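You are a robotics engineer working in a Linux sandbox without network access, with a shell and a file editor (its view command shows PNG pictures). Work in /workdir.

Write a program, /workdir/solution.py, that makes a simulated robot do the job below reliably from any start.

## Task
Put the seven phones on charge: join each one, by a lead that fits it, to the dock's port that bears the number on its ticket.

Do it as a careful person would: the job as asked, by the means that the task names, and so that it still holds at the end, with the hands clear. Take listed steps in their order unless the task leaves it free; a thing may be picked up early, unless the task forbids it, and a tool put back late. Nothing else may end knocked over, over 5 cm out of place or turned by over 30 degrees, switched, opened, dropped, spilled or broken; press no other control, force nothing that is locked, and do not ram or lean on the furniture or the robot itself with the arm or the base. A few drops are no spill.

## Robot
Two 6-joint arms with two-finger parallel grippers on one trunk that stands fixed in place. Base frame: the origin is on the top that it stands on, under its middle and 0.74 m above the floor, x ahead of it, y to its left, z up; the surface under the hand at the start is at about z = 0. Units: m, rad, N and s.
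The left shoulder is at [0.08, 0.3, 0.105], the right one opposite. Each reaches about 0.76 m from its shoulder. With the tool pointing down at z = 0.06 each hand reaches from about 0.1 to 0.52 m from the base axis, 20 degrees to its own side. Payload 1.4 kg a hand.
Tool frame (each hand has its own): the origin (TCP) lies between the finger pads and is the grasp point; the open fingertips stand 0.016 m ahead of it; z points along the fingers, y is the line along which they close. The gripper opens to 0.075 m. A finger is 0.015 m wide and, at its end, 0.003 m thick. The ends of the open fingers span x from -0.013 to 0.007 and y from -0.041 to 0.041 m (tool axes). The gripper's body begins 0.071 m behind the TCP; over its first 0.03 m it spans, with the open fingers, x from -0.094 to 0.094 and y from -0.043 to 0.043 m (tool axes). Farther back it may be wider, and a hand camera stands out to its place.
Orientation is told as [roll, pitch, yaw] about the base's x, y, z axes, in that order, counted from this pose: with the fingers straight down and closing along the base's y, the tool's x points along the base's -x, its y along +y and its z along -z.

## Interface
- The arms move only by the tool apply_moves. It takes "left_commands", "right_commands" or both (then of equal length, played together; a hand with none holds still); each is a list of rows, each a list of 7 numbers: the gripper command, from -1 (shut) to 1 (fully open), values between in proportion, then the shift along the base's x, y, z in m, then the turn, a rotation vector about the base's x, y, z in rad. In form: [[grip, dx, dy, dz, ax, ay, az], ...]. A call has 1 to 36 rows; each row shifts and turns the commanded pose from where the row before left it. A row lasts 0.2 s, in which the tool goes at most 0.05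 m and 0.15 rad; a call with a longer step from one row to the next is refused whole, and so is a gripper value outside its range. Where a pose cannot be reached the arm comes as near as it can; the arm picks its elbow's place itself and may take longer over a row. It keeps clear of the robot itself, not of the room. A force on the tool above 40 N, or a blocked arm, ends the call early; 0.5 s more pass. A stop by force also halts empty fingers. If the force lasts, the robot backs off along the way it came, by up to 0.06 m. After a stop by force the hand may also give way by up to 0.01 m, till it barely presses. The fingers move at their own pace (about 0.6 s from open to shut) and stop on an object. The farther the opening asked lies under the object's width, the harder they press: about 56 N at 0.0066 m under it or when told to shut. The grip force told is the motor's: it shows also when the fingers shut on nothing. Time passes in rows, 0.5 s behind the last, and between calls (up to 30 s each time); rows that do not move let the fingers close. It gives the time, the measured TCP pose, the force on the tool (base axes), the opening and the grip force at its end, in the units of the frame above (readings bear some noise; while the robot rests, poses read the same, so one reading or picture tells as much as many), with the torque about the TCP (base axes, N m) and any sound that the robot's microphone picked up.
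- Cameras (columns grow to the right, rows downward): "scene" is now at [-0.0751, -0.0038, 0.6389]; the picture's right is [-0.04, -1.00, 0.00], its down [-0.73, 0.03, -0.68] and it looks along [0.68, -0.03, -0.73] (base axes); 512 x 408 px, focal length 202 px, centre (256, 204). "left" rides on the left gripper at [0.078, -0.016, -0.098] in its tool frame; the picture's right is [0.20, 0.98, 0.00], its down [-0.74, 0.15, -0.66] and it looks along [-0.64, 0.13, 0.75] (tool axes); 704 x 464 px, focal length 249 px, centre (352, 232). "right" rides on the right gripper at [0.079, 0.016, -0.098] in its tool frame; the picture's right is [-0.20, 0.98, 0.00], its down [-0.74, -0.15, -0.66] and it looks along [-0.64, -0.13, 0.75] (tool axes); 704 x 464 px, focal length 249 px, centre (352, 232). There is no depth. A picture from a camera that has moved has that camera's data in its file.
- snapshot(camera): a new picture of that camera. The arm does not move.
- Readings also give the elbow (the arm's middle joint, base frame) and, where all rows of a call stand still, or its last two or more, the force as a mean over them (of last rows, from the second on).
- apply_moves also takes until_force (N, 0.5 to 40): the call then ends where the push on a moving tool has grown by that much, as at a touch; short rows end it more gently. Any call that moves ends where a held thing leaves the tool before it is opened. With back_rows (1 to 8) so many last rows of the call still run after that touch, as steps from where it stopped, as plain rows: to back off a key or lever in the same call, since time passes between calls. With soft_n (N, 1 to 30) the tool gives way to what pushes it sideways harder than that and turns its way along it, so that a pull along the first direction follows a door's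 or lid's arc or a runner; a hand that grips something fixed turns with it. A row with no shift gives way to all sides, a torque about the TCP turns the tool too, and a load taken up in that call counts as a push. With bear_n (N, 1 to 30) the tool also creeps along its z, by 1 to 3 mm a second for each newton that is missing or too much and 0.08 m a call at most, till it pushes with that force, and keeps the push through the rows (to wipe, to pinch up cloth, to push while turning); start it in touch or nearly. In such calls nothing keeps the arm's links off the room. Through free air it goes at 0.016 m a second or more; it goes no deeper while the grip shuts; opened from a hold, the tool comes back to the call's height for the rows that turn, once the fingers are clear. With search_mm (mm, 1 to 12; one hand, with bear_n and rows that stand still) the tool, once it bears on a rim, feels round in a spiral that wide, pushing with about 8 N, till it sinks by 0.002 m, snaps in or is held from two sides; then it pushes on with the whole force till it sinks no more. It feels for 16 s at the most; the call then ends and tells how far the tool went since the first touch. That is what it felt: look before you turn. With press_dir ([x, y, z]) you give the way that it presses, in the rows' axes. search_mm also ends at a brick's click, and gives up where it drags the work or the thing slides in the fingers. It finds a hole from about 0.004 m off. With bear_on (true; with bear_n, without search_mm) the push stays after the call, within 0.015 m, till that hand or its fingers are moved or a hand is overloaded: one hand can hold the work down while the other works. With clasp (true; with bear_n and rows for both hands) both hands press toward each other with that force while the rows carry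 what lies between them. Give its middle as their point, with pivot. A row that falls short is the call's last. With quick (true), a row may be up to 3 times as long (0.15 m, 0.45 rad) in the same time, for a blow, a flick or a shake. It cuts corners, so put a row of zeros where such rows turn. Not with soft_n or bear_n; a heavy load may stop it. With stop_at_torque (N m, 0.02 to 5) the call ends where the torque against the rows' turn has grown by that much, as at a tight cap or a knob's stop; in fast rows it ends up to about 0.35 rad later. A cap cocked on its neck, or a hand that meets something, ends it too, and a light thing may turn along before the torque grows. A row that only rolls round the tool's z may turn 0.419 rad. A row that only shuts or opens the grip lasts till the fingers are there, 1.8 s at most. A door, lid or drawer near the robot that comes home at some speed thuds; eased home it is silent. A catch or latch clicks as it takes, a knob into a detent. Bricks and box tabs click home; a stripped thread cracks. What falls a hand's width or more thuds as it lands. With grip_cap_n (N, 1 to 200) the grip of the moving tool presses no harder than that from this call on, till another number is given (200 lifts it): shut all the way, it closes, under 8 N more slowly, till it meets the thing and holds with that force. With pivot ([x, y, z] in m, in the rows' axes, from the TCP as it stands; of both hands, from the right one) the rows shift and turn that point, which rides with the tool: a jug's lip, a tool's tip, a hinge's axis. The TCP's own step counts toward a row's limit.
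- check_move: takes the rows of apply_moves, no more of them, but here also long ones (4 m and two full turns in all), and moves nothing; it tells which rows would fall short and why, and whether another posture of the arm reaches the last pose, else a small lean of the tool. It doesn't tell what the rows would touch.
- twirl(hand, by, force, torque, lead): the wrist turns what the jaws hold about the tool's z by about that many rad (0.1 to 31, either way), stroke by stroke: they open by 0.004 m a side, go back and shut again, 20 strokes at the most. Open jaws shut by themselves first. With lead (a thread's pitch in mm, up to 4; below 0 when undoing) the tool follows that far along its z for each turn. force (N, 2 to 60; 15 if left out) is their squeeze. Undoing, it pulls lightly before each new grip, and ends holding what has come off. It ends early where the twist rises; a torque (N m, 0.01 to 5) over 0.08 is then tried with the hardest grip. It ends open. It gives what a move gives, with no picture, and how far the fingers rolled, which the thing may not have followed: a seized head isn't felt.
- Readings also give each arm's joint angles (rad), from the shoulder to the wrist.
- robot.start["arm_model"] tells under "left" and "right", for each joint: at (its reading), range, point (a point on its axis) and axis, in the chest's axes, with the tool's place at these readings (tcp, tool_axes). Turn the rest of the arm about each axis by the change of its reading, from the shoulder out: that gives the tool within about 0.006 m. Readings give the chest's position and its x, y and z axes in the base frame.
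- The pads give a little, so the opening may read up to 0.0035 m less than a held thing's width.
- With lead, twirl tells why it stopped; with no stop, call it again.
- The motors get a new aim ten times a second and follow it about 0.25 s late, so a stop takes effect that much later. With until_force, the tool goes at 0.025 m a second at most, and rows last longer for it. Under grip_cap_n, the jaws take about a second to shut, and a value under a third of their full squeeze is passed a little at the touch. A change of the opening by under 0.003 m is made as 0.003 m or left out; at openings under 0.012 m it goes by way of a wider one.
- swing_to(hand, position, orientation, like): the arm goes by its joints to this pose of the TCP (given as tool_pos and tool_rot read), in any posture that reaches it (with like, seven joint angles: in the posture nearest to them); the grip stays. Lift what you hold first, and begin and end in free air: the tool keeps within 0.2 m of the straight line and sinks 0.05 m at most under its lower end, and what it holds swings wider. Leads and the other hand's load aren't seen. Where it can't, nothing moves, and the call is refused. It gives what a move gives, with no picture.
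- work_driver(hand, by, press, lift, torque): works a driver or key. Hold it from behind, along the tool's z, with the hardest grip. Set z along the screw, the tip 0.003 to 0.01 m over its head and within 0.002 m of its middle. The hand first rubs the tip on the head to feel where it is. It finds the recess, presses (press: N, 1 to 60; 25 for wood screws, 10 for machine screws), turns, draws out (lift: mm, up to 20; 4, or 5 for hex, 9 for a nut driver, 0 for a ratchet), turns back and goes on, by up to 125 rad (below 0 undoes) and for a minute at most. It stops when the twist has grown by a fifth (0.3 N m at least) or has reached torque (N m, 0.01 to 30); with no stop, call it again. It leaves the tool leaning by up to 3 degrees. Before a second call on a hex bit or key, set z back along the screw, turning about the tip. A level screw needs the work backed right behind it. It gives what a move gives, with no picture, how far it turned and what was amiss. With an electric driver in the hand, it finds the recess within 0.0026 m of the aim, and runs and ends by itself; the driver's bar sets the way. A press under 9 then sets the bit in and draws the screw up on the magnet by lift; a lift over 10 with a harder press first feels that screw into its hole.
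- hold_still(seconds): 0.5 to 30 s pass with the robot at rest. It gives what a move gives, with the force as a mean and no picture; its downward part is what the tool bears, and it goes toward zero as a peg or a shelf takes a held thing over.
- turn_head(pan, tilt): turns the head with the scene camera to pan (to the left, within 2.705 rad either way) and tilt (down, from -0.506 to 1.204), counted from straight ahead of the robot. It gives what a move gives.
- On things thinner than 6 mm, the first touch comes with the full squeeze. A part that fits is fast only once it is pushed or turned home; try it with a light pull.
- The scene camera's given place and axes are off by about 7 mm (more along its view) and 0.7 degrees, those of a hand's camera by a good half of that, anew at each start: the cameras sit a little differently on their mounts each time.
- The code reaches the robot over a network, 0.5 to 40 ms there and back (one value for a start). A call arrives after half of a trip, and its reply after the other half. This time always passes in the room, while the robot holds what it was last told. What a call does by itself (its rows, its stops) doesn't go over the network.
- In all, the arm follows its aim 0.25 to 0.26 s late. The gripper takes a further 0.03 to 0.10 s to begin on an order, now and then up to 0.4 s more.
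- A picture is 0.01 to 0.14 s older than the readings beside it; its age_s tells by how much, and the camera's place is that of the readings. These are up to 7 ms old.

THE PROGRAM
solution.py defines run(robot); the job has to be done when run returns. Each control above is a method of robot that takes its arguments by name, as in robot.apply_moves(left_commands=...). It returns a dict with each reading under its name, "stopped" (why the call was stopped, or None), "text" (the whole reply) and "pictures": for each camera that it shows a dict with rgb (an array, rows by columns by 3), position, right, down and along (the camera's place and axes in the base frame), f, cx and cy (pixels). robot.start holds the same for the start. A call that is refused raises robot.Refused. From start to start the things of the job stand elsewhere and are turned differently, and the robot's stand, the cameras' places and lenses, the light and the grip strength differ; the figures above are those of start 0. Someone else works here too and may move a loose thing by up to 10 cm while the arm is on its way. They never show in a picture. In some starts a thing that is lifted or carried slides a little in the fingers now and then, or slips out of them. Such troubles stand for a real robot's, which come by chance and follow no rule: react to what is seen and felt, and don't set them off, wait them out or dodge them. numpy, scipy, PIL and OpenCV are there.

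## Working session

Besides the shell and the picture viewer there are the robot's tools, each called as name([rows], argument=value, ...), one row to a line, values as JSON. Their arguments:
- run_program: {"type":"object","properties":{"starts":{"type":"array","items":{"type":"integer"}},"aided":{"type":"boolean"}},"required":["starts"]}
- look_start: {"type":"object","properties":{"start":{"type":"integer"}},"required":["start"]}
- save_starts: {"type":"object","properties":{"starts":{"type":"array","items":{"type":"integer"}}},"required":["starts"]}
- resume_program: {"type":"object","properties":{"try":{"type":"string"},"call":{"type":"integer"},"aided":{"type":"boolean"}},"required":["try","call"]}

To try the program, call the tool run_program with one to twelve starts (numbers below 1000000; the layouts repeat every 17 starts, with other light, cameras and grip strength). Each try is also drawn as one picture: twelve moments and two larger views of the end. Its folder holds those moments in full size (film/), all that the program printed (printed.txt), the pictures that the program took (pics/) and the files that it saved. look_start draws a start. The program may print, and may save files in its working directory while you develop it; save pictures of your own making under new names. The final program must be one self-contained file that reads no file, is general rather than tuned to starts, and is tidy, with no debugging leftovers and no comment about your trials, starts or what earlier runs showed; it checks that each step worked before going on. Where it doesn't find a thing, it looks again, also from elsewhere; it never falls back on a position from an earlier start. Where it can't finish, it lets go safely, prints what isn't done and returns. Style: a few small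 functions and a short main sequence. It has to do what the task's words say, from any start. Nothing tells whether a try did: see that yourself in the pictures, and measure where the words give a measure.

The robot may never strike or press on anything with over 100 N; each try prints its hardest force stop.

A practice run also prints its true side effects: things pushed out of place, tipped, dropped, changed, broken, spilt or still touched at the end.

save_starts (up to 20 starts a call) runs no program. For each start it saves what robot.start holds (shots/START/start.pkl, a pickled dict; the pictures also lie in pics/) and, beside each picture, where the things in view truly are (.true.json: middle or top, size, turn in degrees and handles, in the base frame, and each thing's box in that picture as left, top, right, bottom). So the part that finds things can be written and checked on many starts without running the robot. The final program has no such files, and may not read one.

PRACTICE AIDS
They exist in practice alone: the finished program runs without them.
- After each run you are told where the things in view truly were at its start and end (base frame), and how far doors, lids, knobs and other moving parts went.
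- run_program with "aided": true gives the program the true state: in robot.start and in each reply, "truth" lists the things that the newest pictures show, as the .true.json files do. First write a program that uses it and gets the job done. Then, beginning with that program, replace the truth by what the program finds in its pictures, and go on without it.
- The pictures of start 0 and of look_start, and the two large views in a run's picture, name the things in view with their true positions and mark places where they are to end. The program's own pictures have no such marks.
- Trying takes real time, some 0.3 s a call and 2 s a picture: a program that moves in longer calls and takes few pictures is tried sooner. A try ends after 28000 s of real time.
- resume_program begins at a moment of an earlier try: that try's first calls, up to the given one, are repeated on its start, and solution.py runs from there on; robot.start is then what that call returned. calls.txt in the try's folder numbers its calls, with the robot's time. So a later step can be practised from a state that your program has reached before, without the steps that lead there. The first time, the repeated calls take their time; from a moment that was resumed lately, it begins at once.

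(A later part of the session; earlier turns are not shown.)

View /workdir/tmp/a.png

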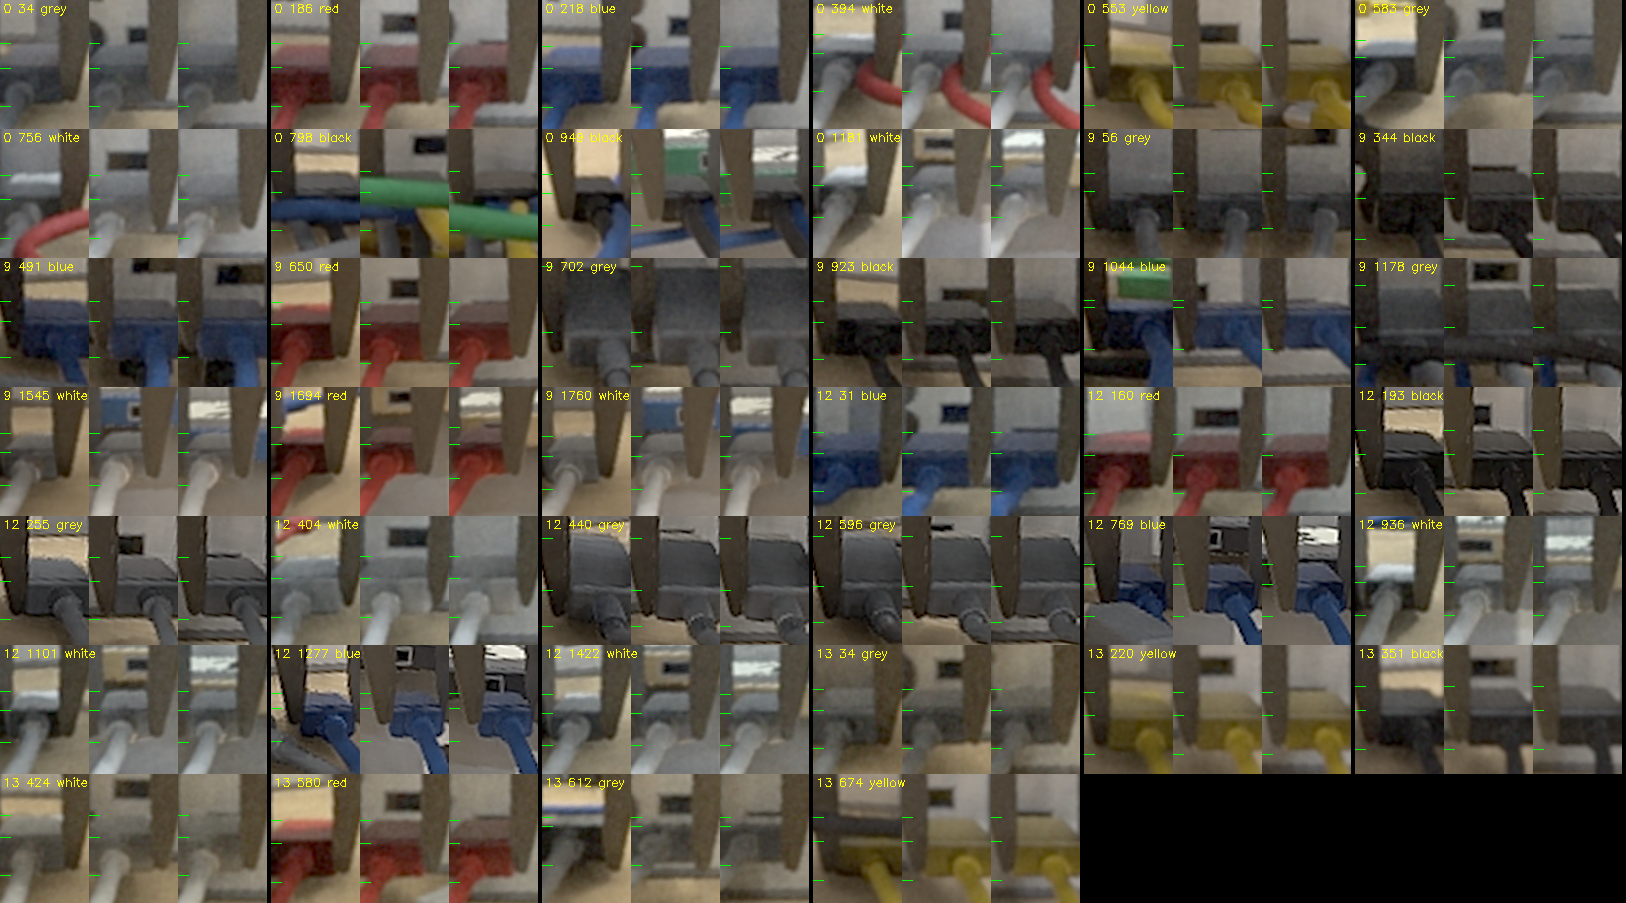

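```bash
cd /workdir && grep -v saw runs/011_start9/printed.txt | head -32 | cut -c1-100;  grep -v -e saw -e line runs/011_start9/printed.txt | grep -E "^(17[4-9]|18[0-9]) " | cut -c1-100
```

```text
1 2s !! t: 2.2
2 4s !! t: 4.4
3 4s dock [450 -120 0]
solution.py:488: RuntimeWarning: invalid value encountered in divide
  rows += [[grip, *map(float, step / count)]] * count
4 6s !! t: 6.2
7 9s !! t: 9.3
10 12s !! t: 11.6
13 14s !! t: 13.9
15 14s mount left [-1.9 -2.4 1.5 -0. 0. 0.]
15 14s   look left 341 [-10.5 -10.8 0.3 -0. 0.4 -0.]
15 14s   look left 383 [-1. 0. 0.8 -0. -0. 0.]
15 14s   look left 365 [-0.1 -0.6 0.5 -0.1 0.1 -0.]
15 14s   look left 279 [0.2 -0.5 0.6 -0.1 0.1 -0.]
16 34s !! t: 33.6
17 34s !! t: 34.5
24 34s mount right [-1.1 -0.2 2.6 0. -0. -0.]
24 34s   look right 174 [-6.2 -0.8 -9.2 -6.7 1.6 1.4]
24 34s   look right 60 [-2.3 -1.8 3. 0.1 0.1 -0.]
24 34s   look right 104 [2. 1.9 0.2 0.1 0.2 -0.]
24 34s   look right 77 [-1. 0.5 -0.3 0. 0. -0.]
24 34s ['slim', 'slim', 'round', 'slim', 'slim', 'round', 'slim'] None
33 34s mount left [-1.9 -2.5 1.5 -0. 0. 0.]
33 34s   look left 418 [-0.3 0.5 -0.3 -0. 0. 0.]
33 34s   look left 415 [0. 0. -0.1 0. -0. -0.]
33 34s   look left 363 [0.4 -0.3 0.8 -0. 0. 0.]
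33 34s   look left 298 [0.4 -0.4 1.1 -0.1 0.1 -0.1]
34 93s !! t: 93.0
40 99s !! t: 98.8
43 102s !! t: 102.1
45 102s mount right [-1.1 -0.2 2.6 0. -0. -0.]
45 102s   look right 208 [8.9 -4.9 -4.9 -1.3 0.7 -1.8]
179 230s   look right 316 [1.2 11.6 6. -1. 1. 0.4]
179 230s == green wide try 1 [-31 -257 -13] to [0 -220 0] ('right', 0, 0.72, True)
181 230s   look right 52 [-3.5 0.7 -3.3 0.1 0.7 0.1]
183 230s   look right 29 [-0.4 -0.1 -0. -0. -0.1 -0.]
186 230s   look right 37 [-0.9 -0.4 -0.5 0. 0.3 -0.1]
186 230s   held [14.8 1.8 -30.8 0.4 41.9 0.1] width 0.0147 tip z 0.0051
188 230s   look right 46 [1.4 -1.5 0.5 -0. -0.2 -0.6]
```

```bash
cd /workdir && ls && cat build.sh && wc -l p1.py p2.py dev/*.py && cat p1.py
```

```text
build.sh
dev
p1.py
p2.py
pics
runs
shots
solution.py
start0
tmp
cd /workdir
if [ "$1" = final ]; then cat p1.py p2.py | grep -v '# dev$' > solution.py; else cat p1.py p2.py dev/trail.py > solution.py; fi
python -c "import solution"
  401 p1.py
  418 p2.py
  142 dev/exp.py
   29 dev/kin.py
   34 dev/lg.py
   30 dev/rec.py
   57 dev/trail.py
   59 dev/vis.py
   32 dev/x1.py
 1202 total
"""Put seven phones on charge: join each, by a lead that fits, to the port named on its ticket.

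Places are in the dock's frame: x into the dock from its face, y to the left, z up from the table.
The dock is the landmark by which every hand picture tells where the hand truly is.
A plug's frame lies in the middle of its body's front, with x along the pin.
"""
from collections import namedtuple

import cv2
import numpy as np
from numpy.linalg import inv, norm, solve
from scipy.optimize import linear_sum_assignment
from scipy.spatial.distance import cdist
from scipy.spatial.transform import Rotation

MM = 0.001
PITCH = 0.088
PORT_Y = (3.5 - np.arange(8)) * PITCH
PHONE_Y = (3 - np.arange(7)) * PITCH
OVERHANG = 0.013

Kind = namedtuple("Kind", "length width height pin hole_width hole_height socket_z ticket_z")
KINDS = {
    "wide": Kind(0.026, 0.016, 0.008, 0.009, 0.0136, 0.0058, 0.0217, None),
    "slim": Kind(0.022, 0.012, 0.007, 0.006, 0.0090, 0.0030, 0.0644, 0.0686),
    "round": Kind(0.022, 0.009, 0.009, 0.010, 0.0057, 0.0057, 0.0664, 0.0726),
}
# Red, green and blue as shares of the table's, which takes out the light and the camera's cast.
METAL = np.array([0.84, 1.0, 1.36])
COLOURS = {"black": (0.31, 0.38, 0.52), "grey": (0.88, 1.07, 1.52), "white": (1.32, 1.58, 2.14),
           "red": (1.11, 0.44, 0.55), "yellow": (1.3, 1.31, 0.52), "green": (0.37, 1.0, 0.82),
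           "blue": (0.33, 0.64, 1.6)}

DOWN = np.diag([-1.0, 1.0, -1.0, 1.0])
# A finger's corners in the tool's frame, with y counted from its pad.
FINGER = MM * np.array([(x, y, z) for z, xs, thick in ((16, (-8, 4), 2.5), (-34, (-54, 7), 20), (-64, (-63, 7), 20))
                        for x in xs for y in (0, thick)])
SEEN_TIP = MM * np.array([3, 1.6, 14.5])


# ---------------------------------------------------------------- geometry

def pose(position=(0, 0, 0), turn=(0, 0, 0)):
    T = np.eye(4)
    T[:3, :3] = Rotation.from_rotvec(turn).as_matrix()
    T[:3, 3] = position
    return T


def shift(x=0.0, y=0.0, z=0.0):
    return pose((x, y, z))


def turn_of(T):
    return Rotation.from_matrix(T[:3, :3]).as_rotvec()


def heading(T):
    return np.arctan2(T[1, 0], T[0, 0])


def place(T, points):
    return np.asarray(points) @ T[:3, :3].T + T[:3, 3]


def gap(goal, T):
    """The shift and turn that take T to the goal."""
    return np.r_[goal[:3, 3] - T[:3, 3], turn_of(goal[:3, :3] @ T[:3, :3].T)]


def nudge(T, step):
    return pose(T[:3, 3] + step[:3], step[3:]) @ shift(*-T[:3, 3]) @ T


def spread(metres, radians):
    return np.diag(np.repeat([metres, radians], 3) ** 2)


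def grid(*axes):
    return np.stack(np.meshgrid(*axes, indexing="ij"), -1).squeeze()


def span(first_mm, last_mm, step_mm=0.25):
    return MM * np.linspace(first_mm, last_mm, round(abs(last_mm - first_mm) / step_mm) + 1)


def fingers(opening):
    return [(FINGER + (0, opening / 2, 0)) * (1, side, 1) for side in (1, -1)]


def corners(x0, x1, width, height):
    return grid((x0, x1), (-width / 2, width / 2), (-height / 2, height / 2)).reshape(-1, 3)


# ---------------------------------------------------------------- pictures

def blur(image, sigma):
    return cv2.GaussianBlur(np.float32(image), (0, 0), sigma)


def sample(image, pixels):
    flat = np.float32(pixels).reshape(-1, 2)
    rows = np.pad(flat, ((0, -len(flat) % 1024), (0, 0))).reshape(-1, 1024, 2)
    values = cv2.remap(image, rows, None, cv2.INTER_CUBIC, borderMode=cv2.BORDER_REPLICATE)
    return values.reshape(-1, *image.shape[2:])[:len(flat)].reshape(pixels.shape[:-1] + image.shape[2:])


def hull_mask(shape, pixels):
    outline = cv2.convexHull(np.int32(np.rint(pixels * 16)))
    return cv2.fillConvexPoly(np.zeros(shape, np.uint8), outline, 1, shift=4)


class View:
    """A picture; those of the hand cameras, which hang upside down, are turned upright."""

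    def __init__(self, picture, way=-1):
        self.rgb = np.ascontiguousarray(picture["rgb"][::way, ::way], np.float32)
        self.grey = self.rgb.mean(2)
        self.hidden = np.zeros(self.grey.shape, np.uint8)
        self.focal, self.centre = picture["f"], np.array([picture["cx"], picture["cy"]]) - 0.5
        axes = np.column_stack([way * picture["right"], way * picture["down"], picture["along"]])
        self.camera = pose(picture["position"], turn_of(axes))

    def project(self, points):
        return points[..., :2] / np.maximum(points[..., 2:], 0.01) * self.focal + self.centre

    def pixels(self, points):
        return self.project(place(inv(self.camera), points))

    def shows(self, pixels):
        inside = ((pixels > 3) & (pixels < np.array(self.grey.shape[::-1]) - 4)).all(-1)
        return inside & (sample(self.hidden, pixels) == 0)

    def normals(self, edges):
        """Where edge points lie in the picture, and the way across each to its bright side."""
        at = self.pixels(edges[:, :3])
        along, bright = (self.pixels(edges[:, :3] + 1e-4 * edges[:, i:i + 3]) - at for i in (3, 6))
        across = along[:, ::-1] * (-1, 1) / (norm(along, axis=1, keepdims=True) + 1e-12)
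        return at, across * np.sign((across * bright).sum(1, keepdims=True))


# ---------------------------------------------------------------- the dock

def edge_line(start, end, count, bright):
    """Rows of a point, the way along the edge and the way to its bright side."""
    points = np.linspace(start, end, count + 2)[1:-1]
    return np.hstack([points, np.tile(np.r_[(end - start) / norm(end - start), bright / norm(bright)], (count, 1))])


def edge_frame(middle, half_a, half_b, count, bright_inside):
    middle, a, b = np.array([middle, half_a, half_b])
    return np.vstack([edge_line(middle + out - along, middle + out + along, count, -out if bright_inside else out)
                      for out, along in ((a, b), (-a, b), (b, a), (-b, a))])


def socket_pose(kind, y):
    return shift(0 if kind == "wide" else -OVERHANG, y, KINDS[kind].socket_z)


def socket_edges(kind, y):
    middle, half_y, half_z = socket_pose(kind, y)[:3, 3], KINDS[kind].hole_width / 2, KINDS[kind].hole_height / 2
    if kind == "round":
        out = np.array([(0, np.cos(a), np.sin(a)) for a in np.arange(14) * np.pi / 7])
        return np.hstack([middle + half_y * out, np.cross(out, (1, 0, 0)), out])
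    return edge_frame(middle, (0, half_y, 0), (0, 0, half_z), 4, False)


class Dock:
    """The edges of the dock's number plates, ports, phone sockets and tickets."""

    def __init__(self):
        self.pose = np.eye(4)
        self.kinds = ["slim"] * len(PHONE_Y)
        self.filled = {}

    def edges(self):
        parts = [edge_frame((0, y + 0.0078, 0.0234), (0, 0.0243, 0), (0, 0, 0.0199), 9, True) for y in PORT_Y]
        parts += [edge_frame((0.0275, y, KINDS[kind].ticket_z), (0.0185, 0, 0), (0, 0.0185, 0), 7, True)
                  for kind, y in zip(self.kinds, PHONE_Y)]
        sockets = [("wide", y) for y in PORT_Y] + list(zip(self.kinds, PHONE_Y))
        return np.vstack(parts + [socket_edges(kind, y) for kind, y in sockets if y not in self.filled])

    def clearance(self, points):
        """How near the points come to the dock, its phones and the plugs that are in."""
        x, z = points[:, 0], points[:, 2]
        gaps = [np.maximum(-x, z - 0.06), np.maximum(-OVERHANG - x, abs(z - 0.069) - 0.011)]
        gaps += [cdist(points, place(socket_pose(kind, y), grid(span(-5, -35, 5), 0, 0))) - 0.009
                 for y, kind in self.filled.items()]
        return min(part.min() for part in gaps)


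def best_camera(view, edges, trials):
    """Of the trial camera poses, the one that lays the edges best on the picture's."""
    slope = np.dstack(np.gradient(blur(np.log(view.grey + 15), 2.0))[::-1])
    slope = slope * (view.hidden == 0)[..., None] / (norm(slope, axis=2, keepdims=True) + 0.02)
    across = view.normals(edges)[1]
    scores = []
    for part in np.array_split(inv(trials), len(trials) // 500 + 1):
        at = view.project(edges[:, :3] @ part[:, :3, :3].transpose(0, 2, 1) + part[:, None, :3, 3])
        scores.append(((sample(slope, at) * across).sum(2) * view.shows(at)).sum(1))
    return trials[np.concatenate(scores).argmax()]


def find_edges(image, at, across, reach):
    """How far across each point the nearest rise in brightness lies, and how far to trust it."""
    steps = np.arange(-reach - 1, reach + 1.01, 0.5)
    profile = sample(image, at[:, None] + steps[:, None] * across[:, None])
    rise = profile[:, 2:] - profile[:, :-2]
    peak = 1 + (rise[:, 1:-1] * np.exp(-0.3 * (steps[2:-2] / reach) ** 2)).argmax(1)
    row = np.arange(len(peak))
    before, top, after = (rise[row, peak + i] for i in (-1, 0, 1))
    between = np.clip((before - after) / np.minimum(2 * (before - 2 * top + after), -1e-6), -1, 1)
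    return steps[peak + 1] + 0.5 * between, np.clip(top / (profile[row, peak + 1] + 15) / 0.05 - 0.3, 0, 1)


def fit_camera(view, edges, guess, doubt):
    """Refine the view's camera pose on the edges; gives its covariance and the count of edges that agree."""
    image, prior = blur(view.grey, 0.7), inv(doubt)
    for reach in (8, 6, 4, 3, 2, 1.5, 1.5):
        seen = edges[view.shows(view.pixels(edges[:, :3]))]
        if len(seen) < 20:
            return doubt, 0
        at, across = view.normals(seen)
        offset, trust = find_edges(image, at, across, reach)
        moved = [view.project(place(inv(nudge(view.camera, step)), seen[:, :3])) for step in 1e-5 * np.eye(6)]
        slope = ((moved - at) * across).sum(2).T / 1e-5
        step = np.zeros(6)
        for _ in range(6):
            weight = trust / (1 + ((offset - slope @ step) / (0.3 * reach)) ** 2) ** 2 / (0.5 * reach) ** 2
            information = slope.T * weight @ slope + prior
            step = solve(information, slope.T @ (weight * offset) - prior @ gap(view.camera, guess))
        view.camera = nudge(view.camera, step)
    return inv(information), np.sum((abs(offset - slope @ step) < 0.7) & (trust > 0.3))


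def find_dock(view, edges):
    """The dock's rough pose in the base frame, from the scene camera."""
    camera = view.camera
    spots = grid(np.arange(0.36, 0.56, 0.006), np.arange(-0.24, 0.24, 0.008), np.arange(-0.15, 0.16, 0.025))
    view.camera = shift(-0.46) @ camera
    trials = inv([pose((x, y, 0), (0, 0, yaw)) for x, y, yaw in spots.reshape(-1, 3)]) @ camera
    return camera @ inv(best_camera(view, edges[::3], trials))


def aim_camera(view, edges, steps=3):
    """Turn the view's camera to where it fits the edges best, by at most so many steps of three pixels."""
    angles = 0.012 * np.arange(-steps, steps + 1)
    turns = grid(angles, angles, angles[1::2]).reshape(-1, 3)
    view.camera = best_camera(view, edges[::2], view.camera @ np.array([pose(turn=turn) for turn in turns]))


def first_fix(view, edges):
    """Place a camera whose guess may be many degrees off. The ports repeat, so the guess settles which is which."""
    guess = view.camera
    aim_camera(view, edges, 13)
    for _ in range(3):
        fit_camera(view, edges, view.camera, spread(0.03, 0.1))
        view.camera = shift(y=PITCH * np.round((guess - view.camera)[1, 3] / PITCH)) @ view.camera


def patches(views, points):
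    """The grey values at the points in each view that shows them all, the nearest view first."""
    views = sorted(views, key=lambda view: norm(view.camera[:3, 3] - points[0, 0]))
    return [sample(view.grey, view.pixels(points)) for view in views if view.shows(view.pixels(points)).all()]


def read_tickets(views, kinds):
    """For each phone the y of the port whose number looks like the one on its ticket."""
    tickets = [patches(views, (0, y, KINDS[kind].ticket_z) + grid(span(38.5, 10), span(13, -13), 0))
               for kind, y in zip(kinds, PHONE_Y)]
    plates = [patches(views, grid(0, y + span(30, 10), span(36, 11)).swapaxes(0, 1)) for y in PORT_Y]
    if not all(tickets + plates):
        return None
    scores = np.array([[max(cv2.matchTemplate(a, b, cv2.TM_CCOEFF_NORMED).max() for a in ticket for b in plate)
                        for plate in plates] for ticket in tickets])
    phones, ports = linear_sum_assignment(-scores)
    DEBUG.update(scores=scores)  # dev
    return PORT_Y[ports] if scores[phones, ports].min() > 0.6 else None


def read_socket(views, y):
    """Whether the phone at y has a slim or a round socket: a dark hole in a light rim."""
    dy, dz = grid(np.arange(-7, 7.1, 0.25), np.arange(-3.5, 3.6, 0.25)).transpose(2, 0, 1)
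    outside = {"slim": np.maximum(abs(dy) - 4.5, abs(dz) - 1.5), "round": np.hypot(dy, dz) - 2.85}
    scores = {}
    for kind, beyond in outside.items():
        hole, rim = beyond < -0.3, (beyond > 0.1) & (beyond < 1.2)
        template = np.float32(rim / rim.sum() - hole / hole.sum())
        around = place(socket_pose(kind, y), MM * grid(0, np.arange(-8.5, 8.6, 0.25), np.arange(-5, 5.1, 0.25)))
        scores[kind] = sum(cv2.matchTemplate(np.log(patch + 30), template, cv2.TM_CCORR).max()
                           for patch in patches(views, around)[:3])
    DEBUG.setdefault("sock", []).append(scores)  # dev
    return max(scores, key=scores.get) if all(scores.values()) else None


# ---------------------------------------------------------------- plugs

Sighting = namedtuple("Sighting", "colour kind pose roundness distance")


def colour_gap(image, colour, darkest, brightest):
    """How far each pixel is from the colour under any light in that range."""
    light = np.clip(image @ colour / (colour @ colour), darkest, brightest)
    return norm(image - light[..., None] * colour, axis=-1)


def colour_name(colour):
    gaps = {name: norm(np.log(colour / known)) for name, known in COLOURS.items()}
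    return min(gaps, key=gaps.get) if min(gaps.values()) < 0.55 else None


def window(image, spot, radius):
    return image[spot[0] - radius:spot[0] + radius + 1, spot[1] - radius:spot[1] + radius + 1]


def disc(radius):
    return cv2.getStructuringElement(cv2.MORPH_ELLIPSE, (2 * radius + 1,) * 2)


class TableMap:
    """A view redrawn as from above, a pixel to the millimetre, with colours as shares of the table's."""

    def __init__(self, view):
        self.eye = view.camera[:3, 3]
        self.origin = np.array([-0.42, self.eye[1] - 0.36, 0.0045])
        points = self.origin + MM * grid(np.arange(470), np.arange(720), 0)
        at = view.pixels(points)
        self.shown = view.shows(at) & (norm(points - self.eye, axis=2) < 2.8 * self.eye[2])
        known = self.shown & np.pad(np.ones((370, 620), bool), 50)
        rgb = np.maximum(sample(view.rgb, at), 0) + 8
        usual = np.median(rgb[known], axis=0)
        bare = (known & (colour_gap(rgb / usual, np.ones(3), 0.6, 1.5) < 0.09))[..., None].repeat(3, 2)
        table = (blur(rgb * bare, 10) + 0.02 * usual) / (blur(bare, 10) + 0.02)
        self.colour = np.where(known[..., None], rgb / table, 1)
        self.cover = colour_gap(self.colour, np.ones(3), 0.72, 1.15)

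    def outline(self, points, corner, size):
        """Where a convex body covers the map, in the square window at that corner."""
        rays = points - self.eye
        flat = self.eye + rays * (self.origin[2] - self.eye[2]) / rays[:, 2:]
        return hull_mask((size, size), ((flat - self.origin)[:, :2] / MM - corner)[:, ::-1]) > 0

    def parts(self, kind, plug, spot, radius):
        """Masks of a plug's top, whole body, pin and cable."""
        length, width, height, pin, pin_width, pin_height = KINDS[kind][:6]
        box = corners(0.7 * MM - length, -0.7 * MM, width - 1.4 * MM, height - MM)
        top, body, nose, tail = (self.outline(place(plug, points), spot - radius, 2 * radius + 1) for points in (
            box[1::2] * (1, 0.6, 1), box, corners(0, pin - 0.5 * MM, pin_width - 2 * MM, pin_height - 1.5 * MM),
            corners(-length - 0.016, -length, 0.003, 0.002)))
        return top, body, nose & ~body, tail & ~body

    def evidence(self, spot, colour):
        """How much more each pixel round the spot looks like the plug's top, side and pin than like anything else."""
        around, other = window(self.colour, spot, 46), np.minimum(window(self.cover, spot, 46), 0.3)
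        top, side, metal = (colour_gap(around, *shades) for shades in (
            (colour, 0.85, 1.15), (colour, 0.4, 1.1), (METAL, 0.4, 0.9)))
        rivals = ((top, np.minimum(other, metal + 0.1)), (side, other), (metal, np.minimum(other, top + 0.1)))
        return np.float32(np.dstack([np.tanh(3 * (rival - own) / (rival + own + 0.02)) for own, rival in rivals]))

    def match(self, evidence, kind, spot):
        """The score and pose of the best plug of this kind whose body lies about at that pixel."""
        def attempt(yaw):
            plug = pose(self.origin + MM * np.r_[spot, 0], (0, 0, yaw)) @ shift(KINDS[kind].length / 2)
            top, body, nose, tail = self.parts(kind, plug, spot, 34)
            scores = cv2.matchTemplate(evidence, np.float32(np.dstack([top, body & ~top | tail, nose])), cv2.TM_CCORR)
            best = np.exp((scores - scores.max()) / 4)
            offset = (np.indices(scores.shape) * best).sum((1, 2)) / best.sum() - 12
            return scores.max(), yaw, shift(*offset * MM) @ plug

        rough = max(map(attempt, np.arange(24) * np.pi / 12))[1]
        return max(map(attempt, rough + np.arange(-4, 5) * 0.04))[::2]

    def sightings(self, wanted):
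        """The plugs of the wanted colours; the thickest spots that are not table are tried first."""
        solid = np.uint8(blur(self.cover, 0.8) > 0.17)
        untried = 1 - cv2.dilate(cv2.erode(solid, disc(17)), disc(30))
        for _ in range(60):
            depth = blur(cv2.distanceTransform(solid, cv2.DIST_L2, 5), 1) * untried
            if depth.max() < 3.8:
                return
            spot = np.array(np.unravel_index(depth.argmax(), depth.shape))
            window(untried, spot, 5)[:] = 0
            slant = (self.origin[:2] + MM * spot - self.eye[:2]) / self.eye[2]
            colour = np.median(window(self.colour, spot + np.int32(3 * slant), 2), axis=(0, 1))
            if colour_name(colour) not in wanted:
                continue
            evidence = self.evidence(spot, colour)
            fits = {kind: self.match(evidence, kind, spot) for kind in KINDS}
            kind = max(fits, key=lambda name: fits[name][0])
            plug = fits[kind][1]
            top, body, nose, tail = self.parts(kind, plug, spot, 46)
            near, far = (cv2.dilate(np.uint8(body | nose | tail), disc(radius)) > 0 for radius in (2, 5))
            filled, wired, spilt = ((evidence[part, 1] > 0).mean() for part in (top, tail, far & ~near))
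            DEBUG.update(fits=fits, quality=(filled, wired, spilt))  # dev
            if filled > 0.65 and spilt < 0.35 and filled + 0.4 * wired - spilt > 0.9:
                window(solid, spot, 46)[near] = 0
                if window(self.shown, spot, 46)[cv2.dilate(np.uint8(body), disc(3)) > 0].all():
                    yield Sighting(colour_name(colour), kind, plug, fits["round"][0] - fits["slim"][0],
                                   norm(plug[:3, 3] - self.eye))
            else: DEBUG["fails"] = DEBUG.get("fails", 0) + 1  # dev
DEBUG = {}  # dev
```

```bash
cd /workdir && cat p2.py
```

```text
# ---------------------------------------------------------------- the arms

JOINTS = [0, 1, 3, 4, 5, 6]
STIFFNESS = np.array([80, 80, 80, 10, 10, 10.0])
FULL_OPENING = 0.075
TRAVEL_Z = 0.105


def hand_at(tip, yaw=0.0, tilt=0.2):
    """The tool's pose with the fingertips at that point, leaning forward by the tilt."""
    return pose(tip, (0, 0, yaw)) @ pose(turn=(0, -tilt, 0)) @ DOWN @ shift(z=-0.016)


class Chain:
    """An arm's kinematics in the base frame."""

    def __init__(self, start, side):
        model, chest = start["arm_model"][side], np.array(start["chest position"])
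        self.rest, self.limits, points, axes = (np.array(model[key])[JOINTS] for key in ("at", "range", "point", "axis"))
        self.points, self.axes = points + chest, axes / norm(axes, axis=1, keepdims=True)
        self.tool = pose(model["tcp"] + chest, turn_of(np.array(model["tool_axes"]).T))

    def forward(self, angles, held=np.eye(4)):
        """The pose of what the tool holds, and its Jacobian."""
        T, points, axes = np.eye(4), [], []
        for point, axis, angle in zip(self.points, self.axes, angles - self.rest):
            points.append(place(T, point))
            axes.append(T[:3, :3] @ axis)
            T = T @ pose(point, axis * angle) @ shift(*-point)
        T = T @ self.tool @ held
        return T, np.hstack([np.cross(axes, T[:3, 3] - points), axes]).T

    def inverse(self, goal, angles):
        for _ in range(40):
            T, jacobian = self.forward(angles)
            step = solve(jacobian.T @ jacobian + 1e-5 * np.eye(6), jacobian.T @ gap(goal, T))
            angles = angles + step / max(1, abs(step).max() / 0.3)
            if abs(step).max() < 1e-5:
                break
        return angles


class Arm:
    """An arm that learns from each picture of the dock how far its joints truly lie from their readings."""

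    def __init__(self, robot, side, dock):
        self.robot, self.side, self.dock = robot, side, dock
        self.sign = 1 if side == "left" else -1
        self.chain = Chain(robot.start, side)
        self.angles = self.chain.rest
        self.given_mount = self.mount = inv(self.chain.tool) @ View(robot.start["pictures"][side]).camera
        self.bias, self.doubt = np.zeros(9), np.diag([0.05] * 6 + [0.01] * 3) ** 2
        self.opening = FULL_OPENING
        self.read(robot.start)

    def read(self, reply):
        turn = Rotation.from_euler("xyz", reply[self.side + "_tool_rot"]).as_rotvec()
        angles = self.chain.inverse(pose(reply[self.side + "_tool_pos"], turn) @ DOWN, self.angles)
        self.doubt[:6, :6] += np.diag(0.002 ** 2 + (0.02 * (angles - self.angles)) ** 2)
        self.angles, self.width = angles, reply[self.side + "_grip_width"]
        self.stopped, self.snapped = reply.get("stopped"), "snap" in reply.get("text", "")
        if self.stopped or "reach" in reply.get("text", ""): note("!!", reply["text"].split("\n")[0][:150])  # dev

    def base(self):
        return inv(self.dock.pose) @ shift(*self.bias[6:])

    def tool(self):
        return self.base() @ self.chain.forward(self.angles + self.bias[:6])[0]

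    def angles_for(self, tool):
        return self.chain.inverse(inv(self.base()) @ tool, self.chain.rest) - self.bias[:6]

    def reaches(self, tool):
        angles = self.angles_for(tool)
        miss = gap(tool, self.base() @ self.chain.forward(angles + self.bias[:6])[0])
        low, high = self.chain.limits.T
        return norm(miss) < 1e-3 and (angles > low + (0.1, 0.1, 0.45, 0.1, 0.2, 0.1)).all() and (angles < high - 0.1).all()

    def send(self, targets, pace=0.035, rows_at_least=1, rest=1):
        """Move in straight lines through the poses of these joint readings."""
        grip, rows = 2 * self.opening / FULL_OPENING - 1, []
        poses = [self.chain.forward(angles)[0] for angles in [self.angles, *targets]]
        for step in map(gap, poses[1:], poses):
            count = max(rows_at_least, int(np.ceil(max(norm(step[:3]), norm(step[3:]) / 3.5) / pace)))
            rows += [[grip, *map(float, step / count)]] * count
        rows += [[grip] + [0.0] * 6] * rest
        for first in range(0, len(rows), 36):
            self.read(self.robot.apply_moves(**{self.side + "_commands": rows[first:first + 36]}))
            if self.stopped:
                break

    def move(self, *tools, **how):
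        self.send([self.angles_for(tool) for tool in tools], **how)

    def grip(self, opening):
        self.opening = opening
        self.send([])

    def raised(self, tool):
        """The pose at travelling height over this one, drawn back from the phones."""
        x, _, z = place(tool, (0, 0, 0.016))
        return shift(min(0, -0.05 - x), 0, max(0, TRAVEL_Z - z)) @ tool

    def travel(self, *tools):
        self.move(self.raised(self.tool()), self.raised(tools[0]), *tools, rows_at_least=0)

    def park(self):
        spot = inv(self.dock.pose) @ hand_at((0.28, 0.46 * self.sign, 0.16), tilt=0.3)
        if norm(gap(spot, self.tool())[:3]) > 0.04:
            self.travel(spot)

    def snapshot(self):
        view = View(self.robot.snapshot(camera=self.side)["pictures"][self.side])
        self.angles = view.angles = self.chain.inverse(view.camera @ inv(self.given_mount), self.angles)
        return view

    def locate(self, view, search):
        """Place the view's camera by the dock, and correct the joints' bias by it as a Kalman filter does."""
        for finger in fingers(self.width):
            view.hidden |= cv2.dilate(hull_mask(view.grey.shape, view.project(place(inv(self.mount), finger))), disc(2))
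        camera, jacobian = self.chain.forward(view.angles + self.bias[:6], self.mount)
        slope = np.kron(np.eye(2), self.base()[:3, :3]) @ np.hstack([jacobian, np.eye(6, 3)])
        view.camera = guess = self.base() @ camera
        expected = slope @ self.doubt @ slope.T + spread(0.0002, 0.0005)
        search(view, self.dock.edges())
        left, agreeing = fit_camera(view, self.dock.edges(), guess, expected)
        note("  look", self.side, agreeing, show(gap(view.camera, guess)))  # dev
        if agreeing < 50:
            view.camera = guess
            return view
        gain = self.doubt @ slope.T @ inv(expected)
        self.bias = self.bias + gain @ gap(view.camera, guess)
        self.doubt -= gain @ (expected - left) @ gain.T
        keep(self, view)  # dev
        return view

    def look(self):
        return self.locate(self.snapshot(), aim_camera)

    def calibrate(self, views):
        """Find the camera's true place on the hand from where it sees the open fingertips."""
        view, brightest = views[0], np.max([view.grey for view in views], 0)
        rows, sides = [], []
        for side in (1, -1):
            tip = (SEEN_TIP + (0, self.width / 2, 0)) * (1, side, 1)
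            around = view.project(place(inv(self.given_mount), tip)) + grid(span(-30, 30), span(-45, 25)) / MM
            patch = sample(brightest, around)
            labels = cv2.connectedComponents(np.uint8(patch < np.percentile(patch, (5, 60)).mean()))[1]
            finger = around[labels == 1 + np.bincount(labels[:, 0], minlength=2)[1:].argmax()]
            end = finger[finger[:, 1] > finger[:, 1].max() - 2].mean(0)
            ray = self.given_mount[:3, :3] @ np.r_[(end - view.centre) / view.focal, 1]
            rows.append(np.eye(3) - np.outer(ray, ray) / (ray @ ray))
            sides.append(rows[-1] @ tip)
        self.mount = pose(solve(sum(rows), sum(sides)), turn_of(self.given_mount))
        note("mount", self.side, show(gap(self.mount, self.given_mount)))  # dev

    def outline(self, tool, opening):
        """Points all over the fingers, the gripper's body and the camera."""
        blades = [np.linspace(finger[:8], finger[4:], 8).reshape(-1, 2, 2, 3) for finger in fingers(opening)]
        parts = [np.linspace(blade[:, 0], blade[:, 1], 6) for blade in blades]
        parts.append(grid(span(-80, 10, 15), span(-50, 50, 10), span(-71, -101, 15)))
        parts.append(place(self.mount, grid(span(-22, 22, 11), span(-22, 22, 11), span(-25, 0, 12.5))))
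        return place(tool, np.vstack([part.reshape(-1, 3) for part in parts]))


# ---------------------------------------------------------------- plugging in

def creep(arm, pin, error):
    """Shift the pin's tip a little, mostly by the joints that have the least play."""
    jacobian = arm.base()[:3, :3] @ arm.chain.forward(arm.angles + arm.bias[:6], pin)[1][:3]
    share = np.diag([0.05, 1, 1, 0.3, 3, 0]) @ jacobian.T
    arm.send([arm.angles + share @ solve(jacobian @ share, error)])


def line_up(arm, pin, mouth):
    """Bring the pin's tip to the socket's mouth, looking after each step."""
    for _ in range(14):
        arm.look()
        error = gap(mouth, arm.tool() @ pin)[:3]
        aside = norm(error[1:])
        note("   line", show(gap(arm.tool() @ pin, mouth)), "true", true_gap(mouth))  # dev
        if error[0] < 1.2 * MM and aside < 0.9 * MM:
            return True
        stand_off = 0 if aside < 0.9 * MM else 2 * MM
        creep(arm, pin, np.clip(error - (stand_off, 0, 0), -4 * MM, 4 * MM))
    return False


def press_home(arm, pin, length):
    """Push harder and harder until the plug snaps in; the joints' give under that load is made up in advance."""
    start, ordered = arm.angles, np.zeros(6)
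    jacobian = arm.chain.forward(start + arm.bias[:6], pin)[1]
    ahead = np.r_[arm.dock.pose[:3, 0], 0, 0, 0]
    for force in (2, 5, 8, 12, 16, 19, 22, 25):
        depth = np.clip(ahead @ jacobian @ (arm.angles - start) + 2 * MM, 0, length + MM)
        step = jacobian.T @ ahead * force / STIFFNESS + solve(jacobian, ahead * depth) - ordered
        arm.send([arm.angles + step], rows_at_least=2, rest=0)
        ordered += step
        note("   push", force, show(jacobian @ (arm.angles - start)), arm.robot.last[arm.side + "_wrist_force"], arm.snapped)  # dev
        missed = force >= 12 and ahead @ jacobian @ (arm.angles - start) < 3.5 * MM
        if arm.snapped or arm.stopped or missed:
            break
    home = arm.snapped
    if not arm.stopped:
        arm.send([2 * arm.angles - start - ordered], rows_at_least=3, rest=0)
    return home or arm.snapped


def plug_in(arm, held, kind, socket):
    """Carry the held plug to the socket and seat it; on a miss, feel a little to each side."""
    pin = held @ shift(KINDS[kind].pin)
    lifted = shift(-0.015, 0, socket[2, 3] + 0.025) @ arm.tool()
    arm.move(lifted, *(shift(x, 0, z) @ socket @ inv(pin) for x, z in ((-0.045, 0.025), (-0.025, 0), (-0.01, 0))),
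             pace=0.025)
    for y, z in MM * np.array([(0, 0), (0, -1.8), (0, 1.8), (2, 0), (-2, 0)]):
        if not holds(arm, kind):
            return False
        if line_up(arm, pin, socket @ shift(0, y, z)) and press_home(arm, pin, KINDS[kind].pin):
            return True
        arm.move(shift(-0.006) @ socket @ inv(pin))
    return False


def holds(arm, kind):
    return abs(arm.width + 1.1 * MM - KINDS[kind].width) < 1.2 * MM


def let_go(arm):
    arm.grip(arm.width + 0.014)
    arm.move(shift(-0.015, 0, 0.03) @ arm.tool(), rest=0)


# ---------------------------------------------------------------- the job

Grasp = namedtuple("Grasp", "arm twist tilt direct")


class Plug:
    """One end of a lead."""

    def __init__(self, colour, kind):
        self.colour, self.kind = colour, kind
        self.pose = self.socket = None
        self.distance, self.roundness, self.weight = np.inf, 0.0, 1e-9
        self.seated, self.tries = False, 0

    def hand(self, grasp, height, at=None):
        """The tool's pose for gripping this plug, where it lies or at another place."""
        at = self.pose if at is None else at
        back = KINDS[self.kind].length - (0.003 if grasp.direct else 0.01)
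        return hand_at(np.r_[place(at, (-back, 0, 0))[:2], height], heading(at) + grasp.twist, grasp.tilt)


class Job:
    def __init__(self, robot):
        self.robot, self.dock = robot, Dock()
        self.arms = [Arm(robot, side, self.dock) for side in ("left", "right")]
        self.wide = {colour: Plug(colour, "wide") for colour in COLOURS}
        self.small = {colour: Plug(colour, "slim") for colour in COLOURS}
        self.ports = None

    def use(self, arm):
        self.arms[arm is self.arms[0]].park()
        return arm

    def arm_near(self, x, y):
        return self.arms[int(place(self.dock.pose, (x, y, 0))[1] < 0)]

    def take_in(self, view, wanted):
        """Note where the view shows loose plugs of these colours; gives those plugs."""
        self.map, found = TableMap(view), []
        for seen in self.map.sightings(wanted):
            plug = (self.wide if seen.kind == "wide" else self.small)[seen.colour]
            note("    saw", seen.colour, seen.kind, flat(seen.pose), round(seen.roundness), round(seen.distance * 1000), off(seen), np.round(DEBUG["quality"], 1))  # dev
            if plug.seated or plug in found:
                continue
            weight = (0.02 + abs(place(inv(seen.pose), self.map.eye)[1])) ** -2
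            plug.roundness += weight * seen.roundness
            plug.weight += weight
            if seen.distance < max(plug.distance, 0.3):
                plug.pose, plug.distance = seen.pose, seen.distance
                found.append(plug)
        return found

    def overlook(self, x, y):
        arm = self.use(self.arm_near(x, y))
        arm.opening = FULL_OPENING
        arm.travel(hand_at((np.clip(x, -0.27, -0.11), y, TRAVEL_Z)))
        return arm

    def survey(self):
        """Find the dock, read its sockets and tickets and find the leads; looks again from elsewhere if need be."""
        for arm in self.arms:
            arm.park()
        scene = View(self.robot.snapshot(camera="scene")["pictures"]["scene"], 1)
        self.dock.pose = find_dock(scene, self.dock.edges())
        note("dock", flat(self.dock.pose))  # dev
        views = []
        for x in (-0.17, -0.24, -0.13):
            for arm in self.arms:
                shots = []
                for y in np.linspace(0.29 * arm.sign, 0.03 * arm.sign - self.dock.pose[1, 3], 4):
                    self.use(arm).travel(hand_at((x, y, TRAVEL_Z)))
                    shots.append(arm.snapshot())
                arm.calibrate(shots)
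                for view in shots[::-1]:
                    views.append(arm.locate(view, first_fix))
                    self.take_in(view, COLOURS)
            kinds = [read_socket(views, y) for y in PHONE_Y]
            if all(kinds):
                self.dock.kinds, self.ports = kinds, read_tickets(views, kinds)
            note(kinds, self.ports)  # dev
            if self.ports is not None and all(plug.pose is not None for plug in self.plugs()):
                break
        return self.ports is not None

    def plugs(self):
        return [*self.wide.values(), *self.small.values()]

    def assign(self):
        """Give each phone a lead that fits it and lies near; leads that are plugged in stay."""
        cost = np.zeros((len(COLOURS), len(PHONE_Y)))
        for row, wide, small in zip(cost, self.wide.values(), self.small.values()):
            row -= small.roundness / small.weight * (np.array(self.dock.kinds) == "round")
            for plug, ys in ((wide, self.ports), (small, PHONE_Y)):
                if plug.seated:
                    row += 1e6 * abs(ys - plug.socket[1, 3])
                elif plug.pose is not None:
                    row += (ys - plug.pose[1, 3]) ** 2
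        for colour, phone in zip(COLOURS, linear_sum_assignment(cost)[1]):
            self.small[colour].kind = self.dock.kinds[phone]
            self.small[colour].socket = socket_pose(self.dock.kinds[phone], PHONE_Y[phone])
            self.wide[colour].socket = socket_pose("wide", self.ports[phone])

    def find(self, plug):
        """Look for the plug where it last lay, then all over the table."""
        x, y = (plug.socket if plug.pose is None else plug.pose)[:2, 3]
        others = sorted(grid((-0.14, -0.26), span(-350, 350, 100)).reshape(-1, 2), key=lambda spot: norm(spot - (x, y)))
        return any(plug in self.take_in(self.overlook(*spot).look(), COLOURS) for spot in [(x - 0.04, y), *others])

    def choose_grasp(self, plug):
        """A grasp by which the plug can go into its socket; failing that, one by which it can be laid elsewhere."""
        first = self.arm_near(*(plug.pose + plug.socket)[:2, 3] / 2)
        arms = sorted(self.arms, key=lambda arm: arm is not first)
        grasps = [Grasp(arm, 0, tilt, True) for tilt in (0.72, 0.5)[:1 + (plug.kind != "wide")] for arm in arms]
        grasps += [Grasp(arm, about + twist, tilt, False) for twist in (0, 0.3, -0.3, 0.6, -0.6, 0.9, -0.9)
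                   for about in (0, np.pi) for tilt in (0.3, 0.72) for arm in arms]
        for grasp in grasps:
            hand = plug.hand(grasp, 0)
            needed = [hand, grasp.arm.raised(hand)] + [plug.hand(grasp, plug.socket[2, 3], plug.socket)] * grasp.direct
            if self.dock.clearance(grasp.arm.outline(hand, 0.03)) > 0.003 and all(map(grasp.arm.reaches, needed)):
                return grasp
        return None

    def pick(self, plug, grasp):
        """Grip the plug; gives its pose in the tool's frame, or None."""
        arm = self.use(grasp.arm)
        arm.opening = KINDS[plug.kind].width + 0.012 + 0.025 * abs(np.sin(grasp.twist))
        arm.travel(plug.hand(grasp, 0.04))
        before = plug.pose
        if plug not in self.take_in(arm.look(), [plug.colour]) or norm(gap(plug.pose, before)[:3]) > 0.008:
            return None
        plug.pose = nudge(before, gap(plug.pose, before) / 2)
        arm.move(plug.hand(grasp, 0.015))
        arm.look()
        arm.move(plug.hand(grasp, 0), rows_at_least=2, rest=0)
        arm.grip(0)
        arm.look()
        held = inv(arm.tool() @ DOWN) @ shift(z=KINDS[plug.kind].height / 2 - plug.pose[2, 3]) @ plug.pose
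        note("  held", show(gap(held, np.eye(4))), "width", arm.width, "tip z", place(arm.tool(), (0, 0, 0.016))[2].round(4))  # dev
        return DOWN @ pose(held[:3, 3] * (1, 0, 1), turn_of(held) * (0, 1, 0))

    def lay_down(self, plug, grasp):
        """Put what the hand holds on a free spot, pointing at the dock, on the way to its socket."""
        arm = grasp.arm
        x, y = place(arm.tool(), (0, 0, 0.016))[:2]
        spots = sorted(grid((-0.11, -0.14), y + span(-150, 150, 25)).reshape(-1, 2), key=lambda spot: abs(spot[1] - plug.socket[1, 3]))
        hand = next(hand for hand in (hand_at((*spot, 0.004), 0, grasp.tilt) for spot in spots) if arm.reaches(hand))
        arm.move(shift(-0.03, 0, 0.02) @ arm.tool(), shift(z=0.03) @ hand, hand, pace=0.025)

    def connect(self, plug):
        """One try at getting the plug into its socket."""
        plug.tries += 1
        focus(plug)  # dev
        if not self.find(plug):
            return
        self.assign()
        grasp = self.choose_grasp(plug)
        note("==", plug.colour, plug.kind, "try", plug.tries, flat(plug.pose), "to", flat(plug.socket), grasp and (grasp.arm.side, *grasp[1:]))  # dev
        held = grasp and self.pick(plug, grasp)
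        if held is None:
            return
        if grasp.direct and holds(grasp.arm, plug.kind) and plug_in(grasp.arm, held, plug.kind, plug.socket):
            plug.seated = True
            self.dock.filled[plug.socket[1, 3]] = plug.kind
            note("SEATED", plug.colour, plug.kind)  # dev
        elif grasp.arm.width > 0.002:
            self.lay_down(plug, grasp)
        let_go(grasp.arm)


def run(robot):
    robot = recorded(robot)  # dev
    job = Job(robot)
    if job.survey():
        job.assign()
        for plugs in (job.wide, job.small):
            while loose := [plug for plug in plugs.values() if not plug.seated and plug.tries < 3]:
                job.connect(min(loose, key=lambda plug: (plug.tries, 1 if plug.pose is None else -plug.pose[0, 3])))
    for y in (0.2, 0.02, -0.2): job.overlook(-0.2, y).look()  # dev
    for arm in job.arms:
        arm.park()
    for plug in job.plugs():
        if not plug.seated:
            print(f"Not done: the {plug.kind} plug of the {plug.colour} lead is not in.")
    note("END", sum(plug.seated for plug in job.plugs()), "\n" * 3000)  # dev
```

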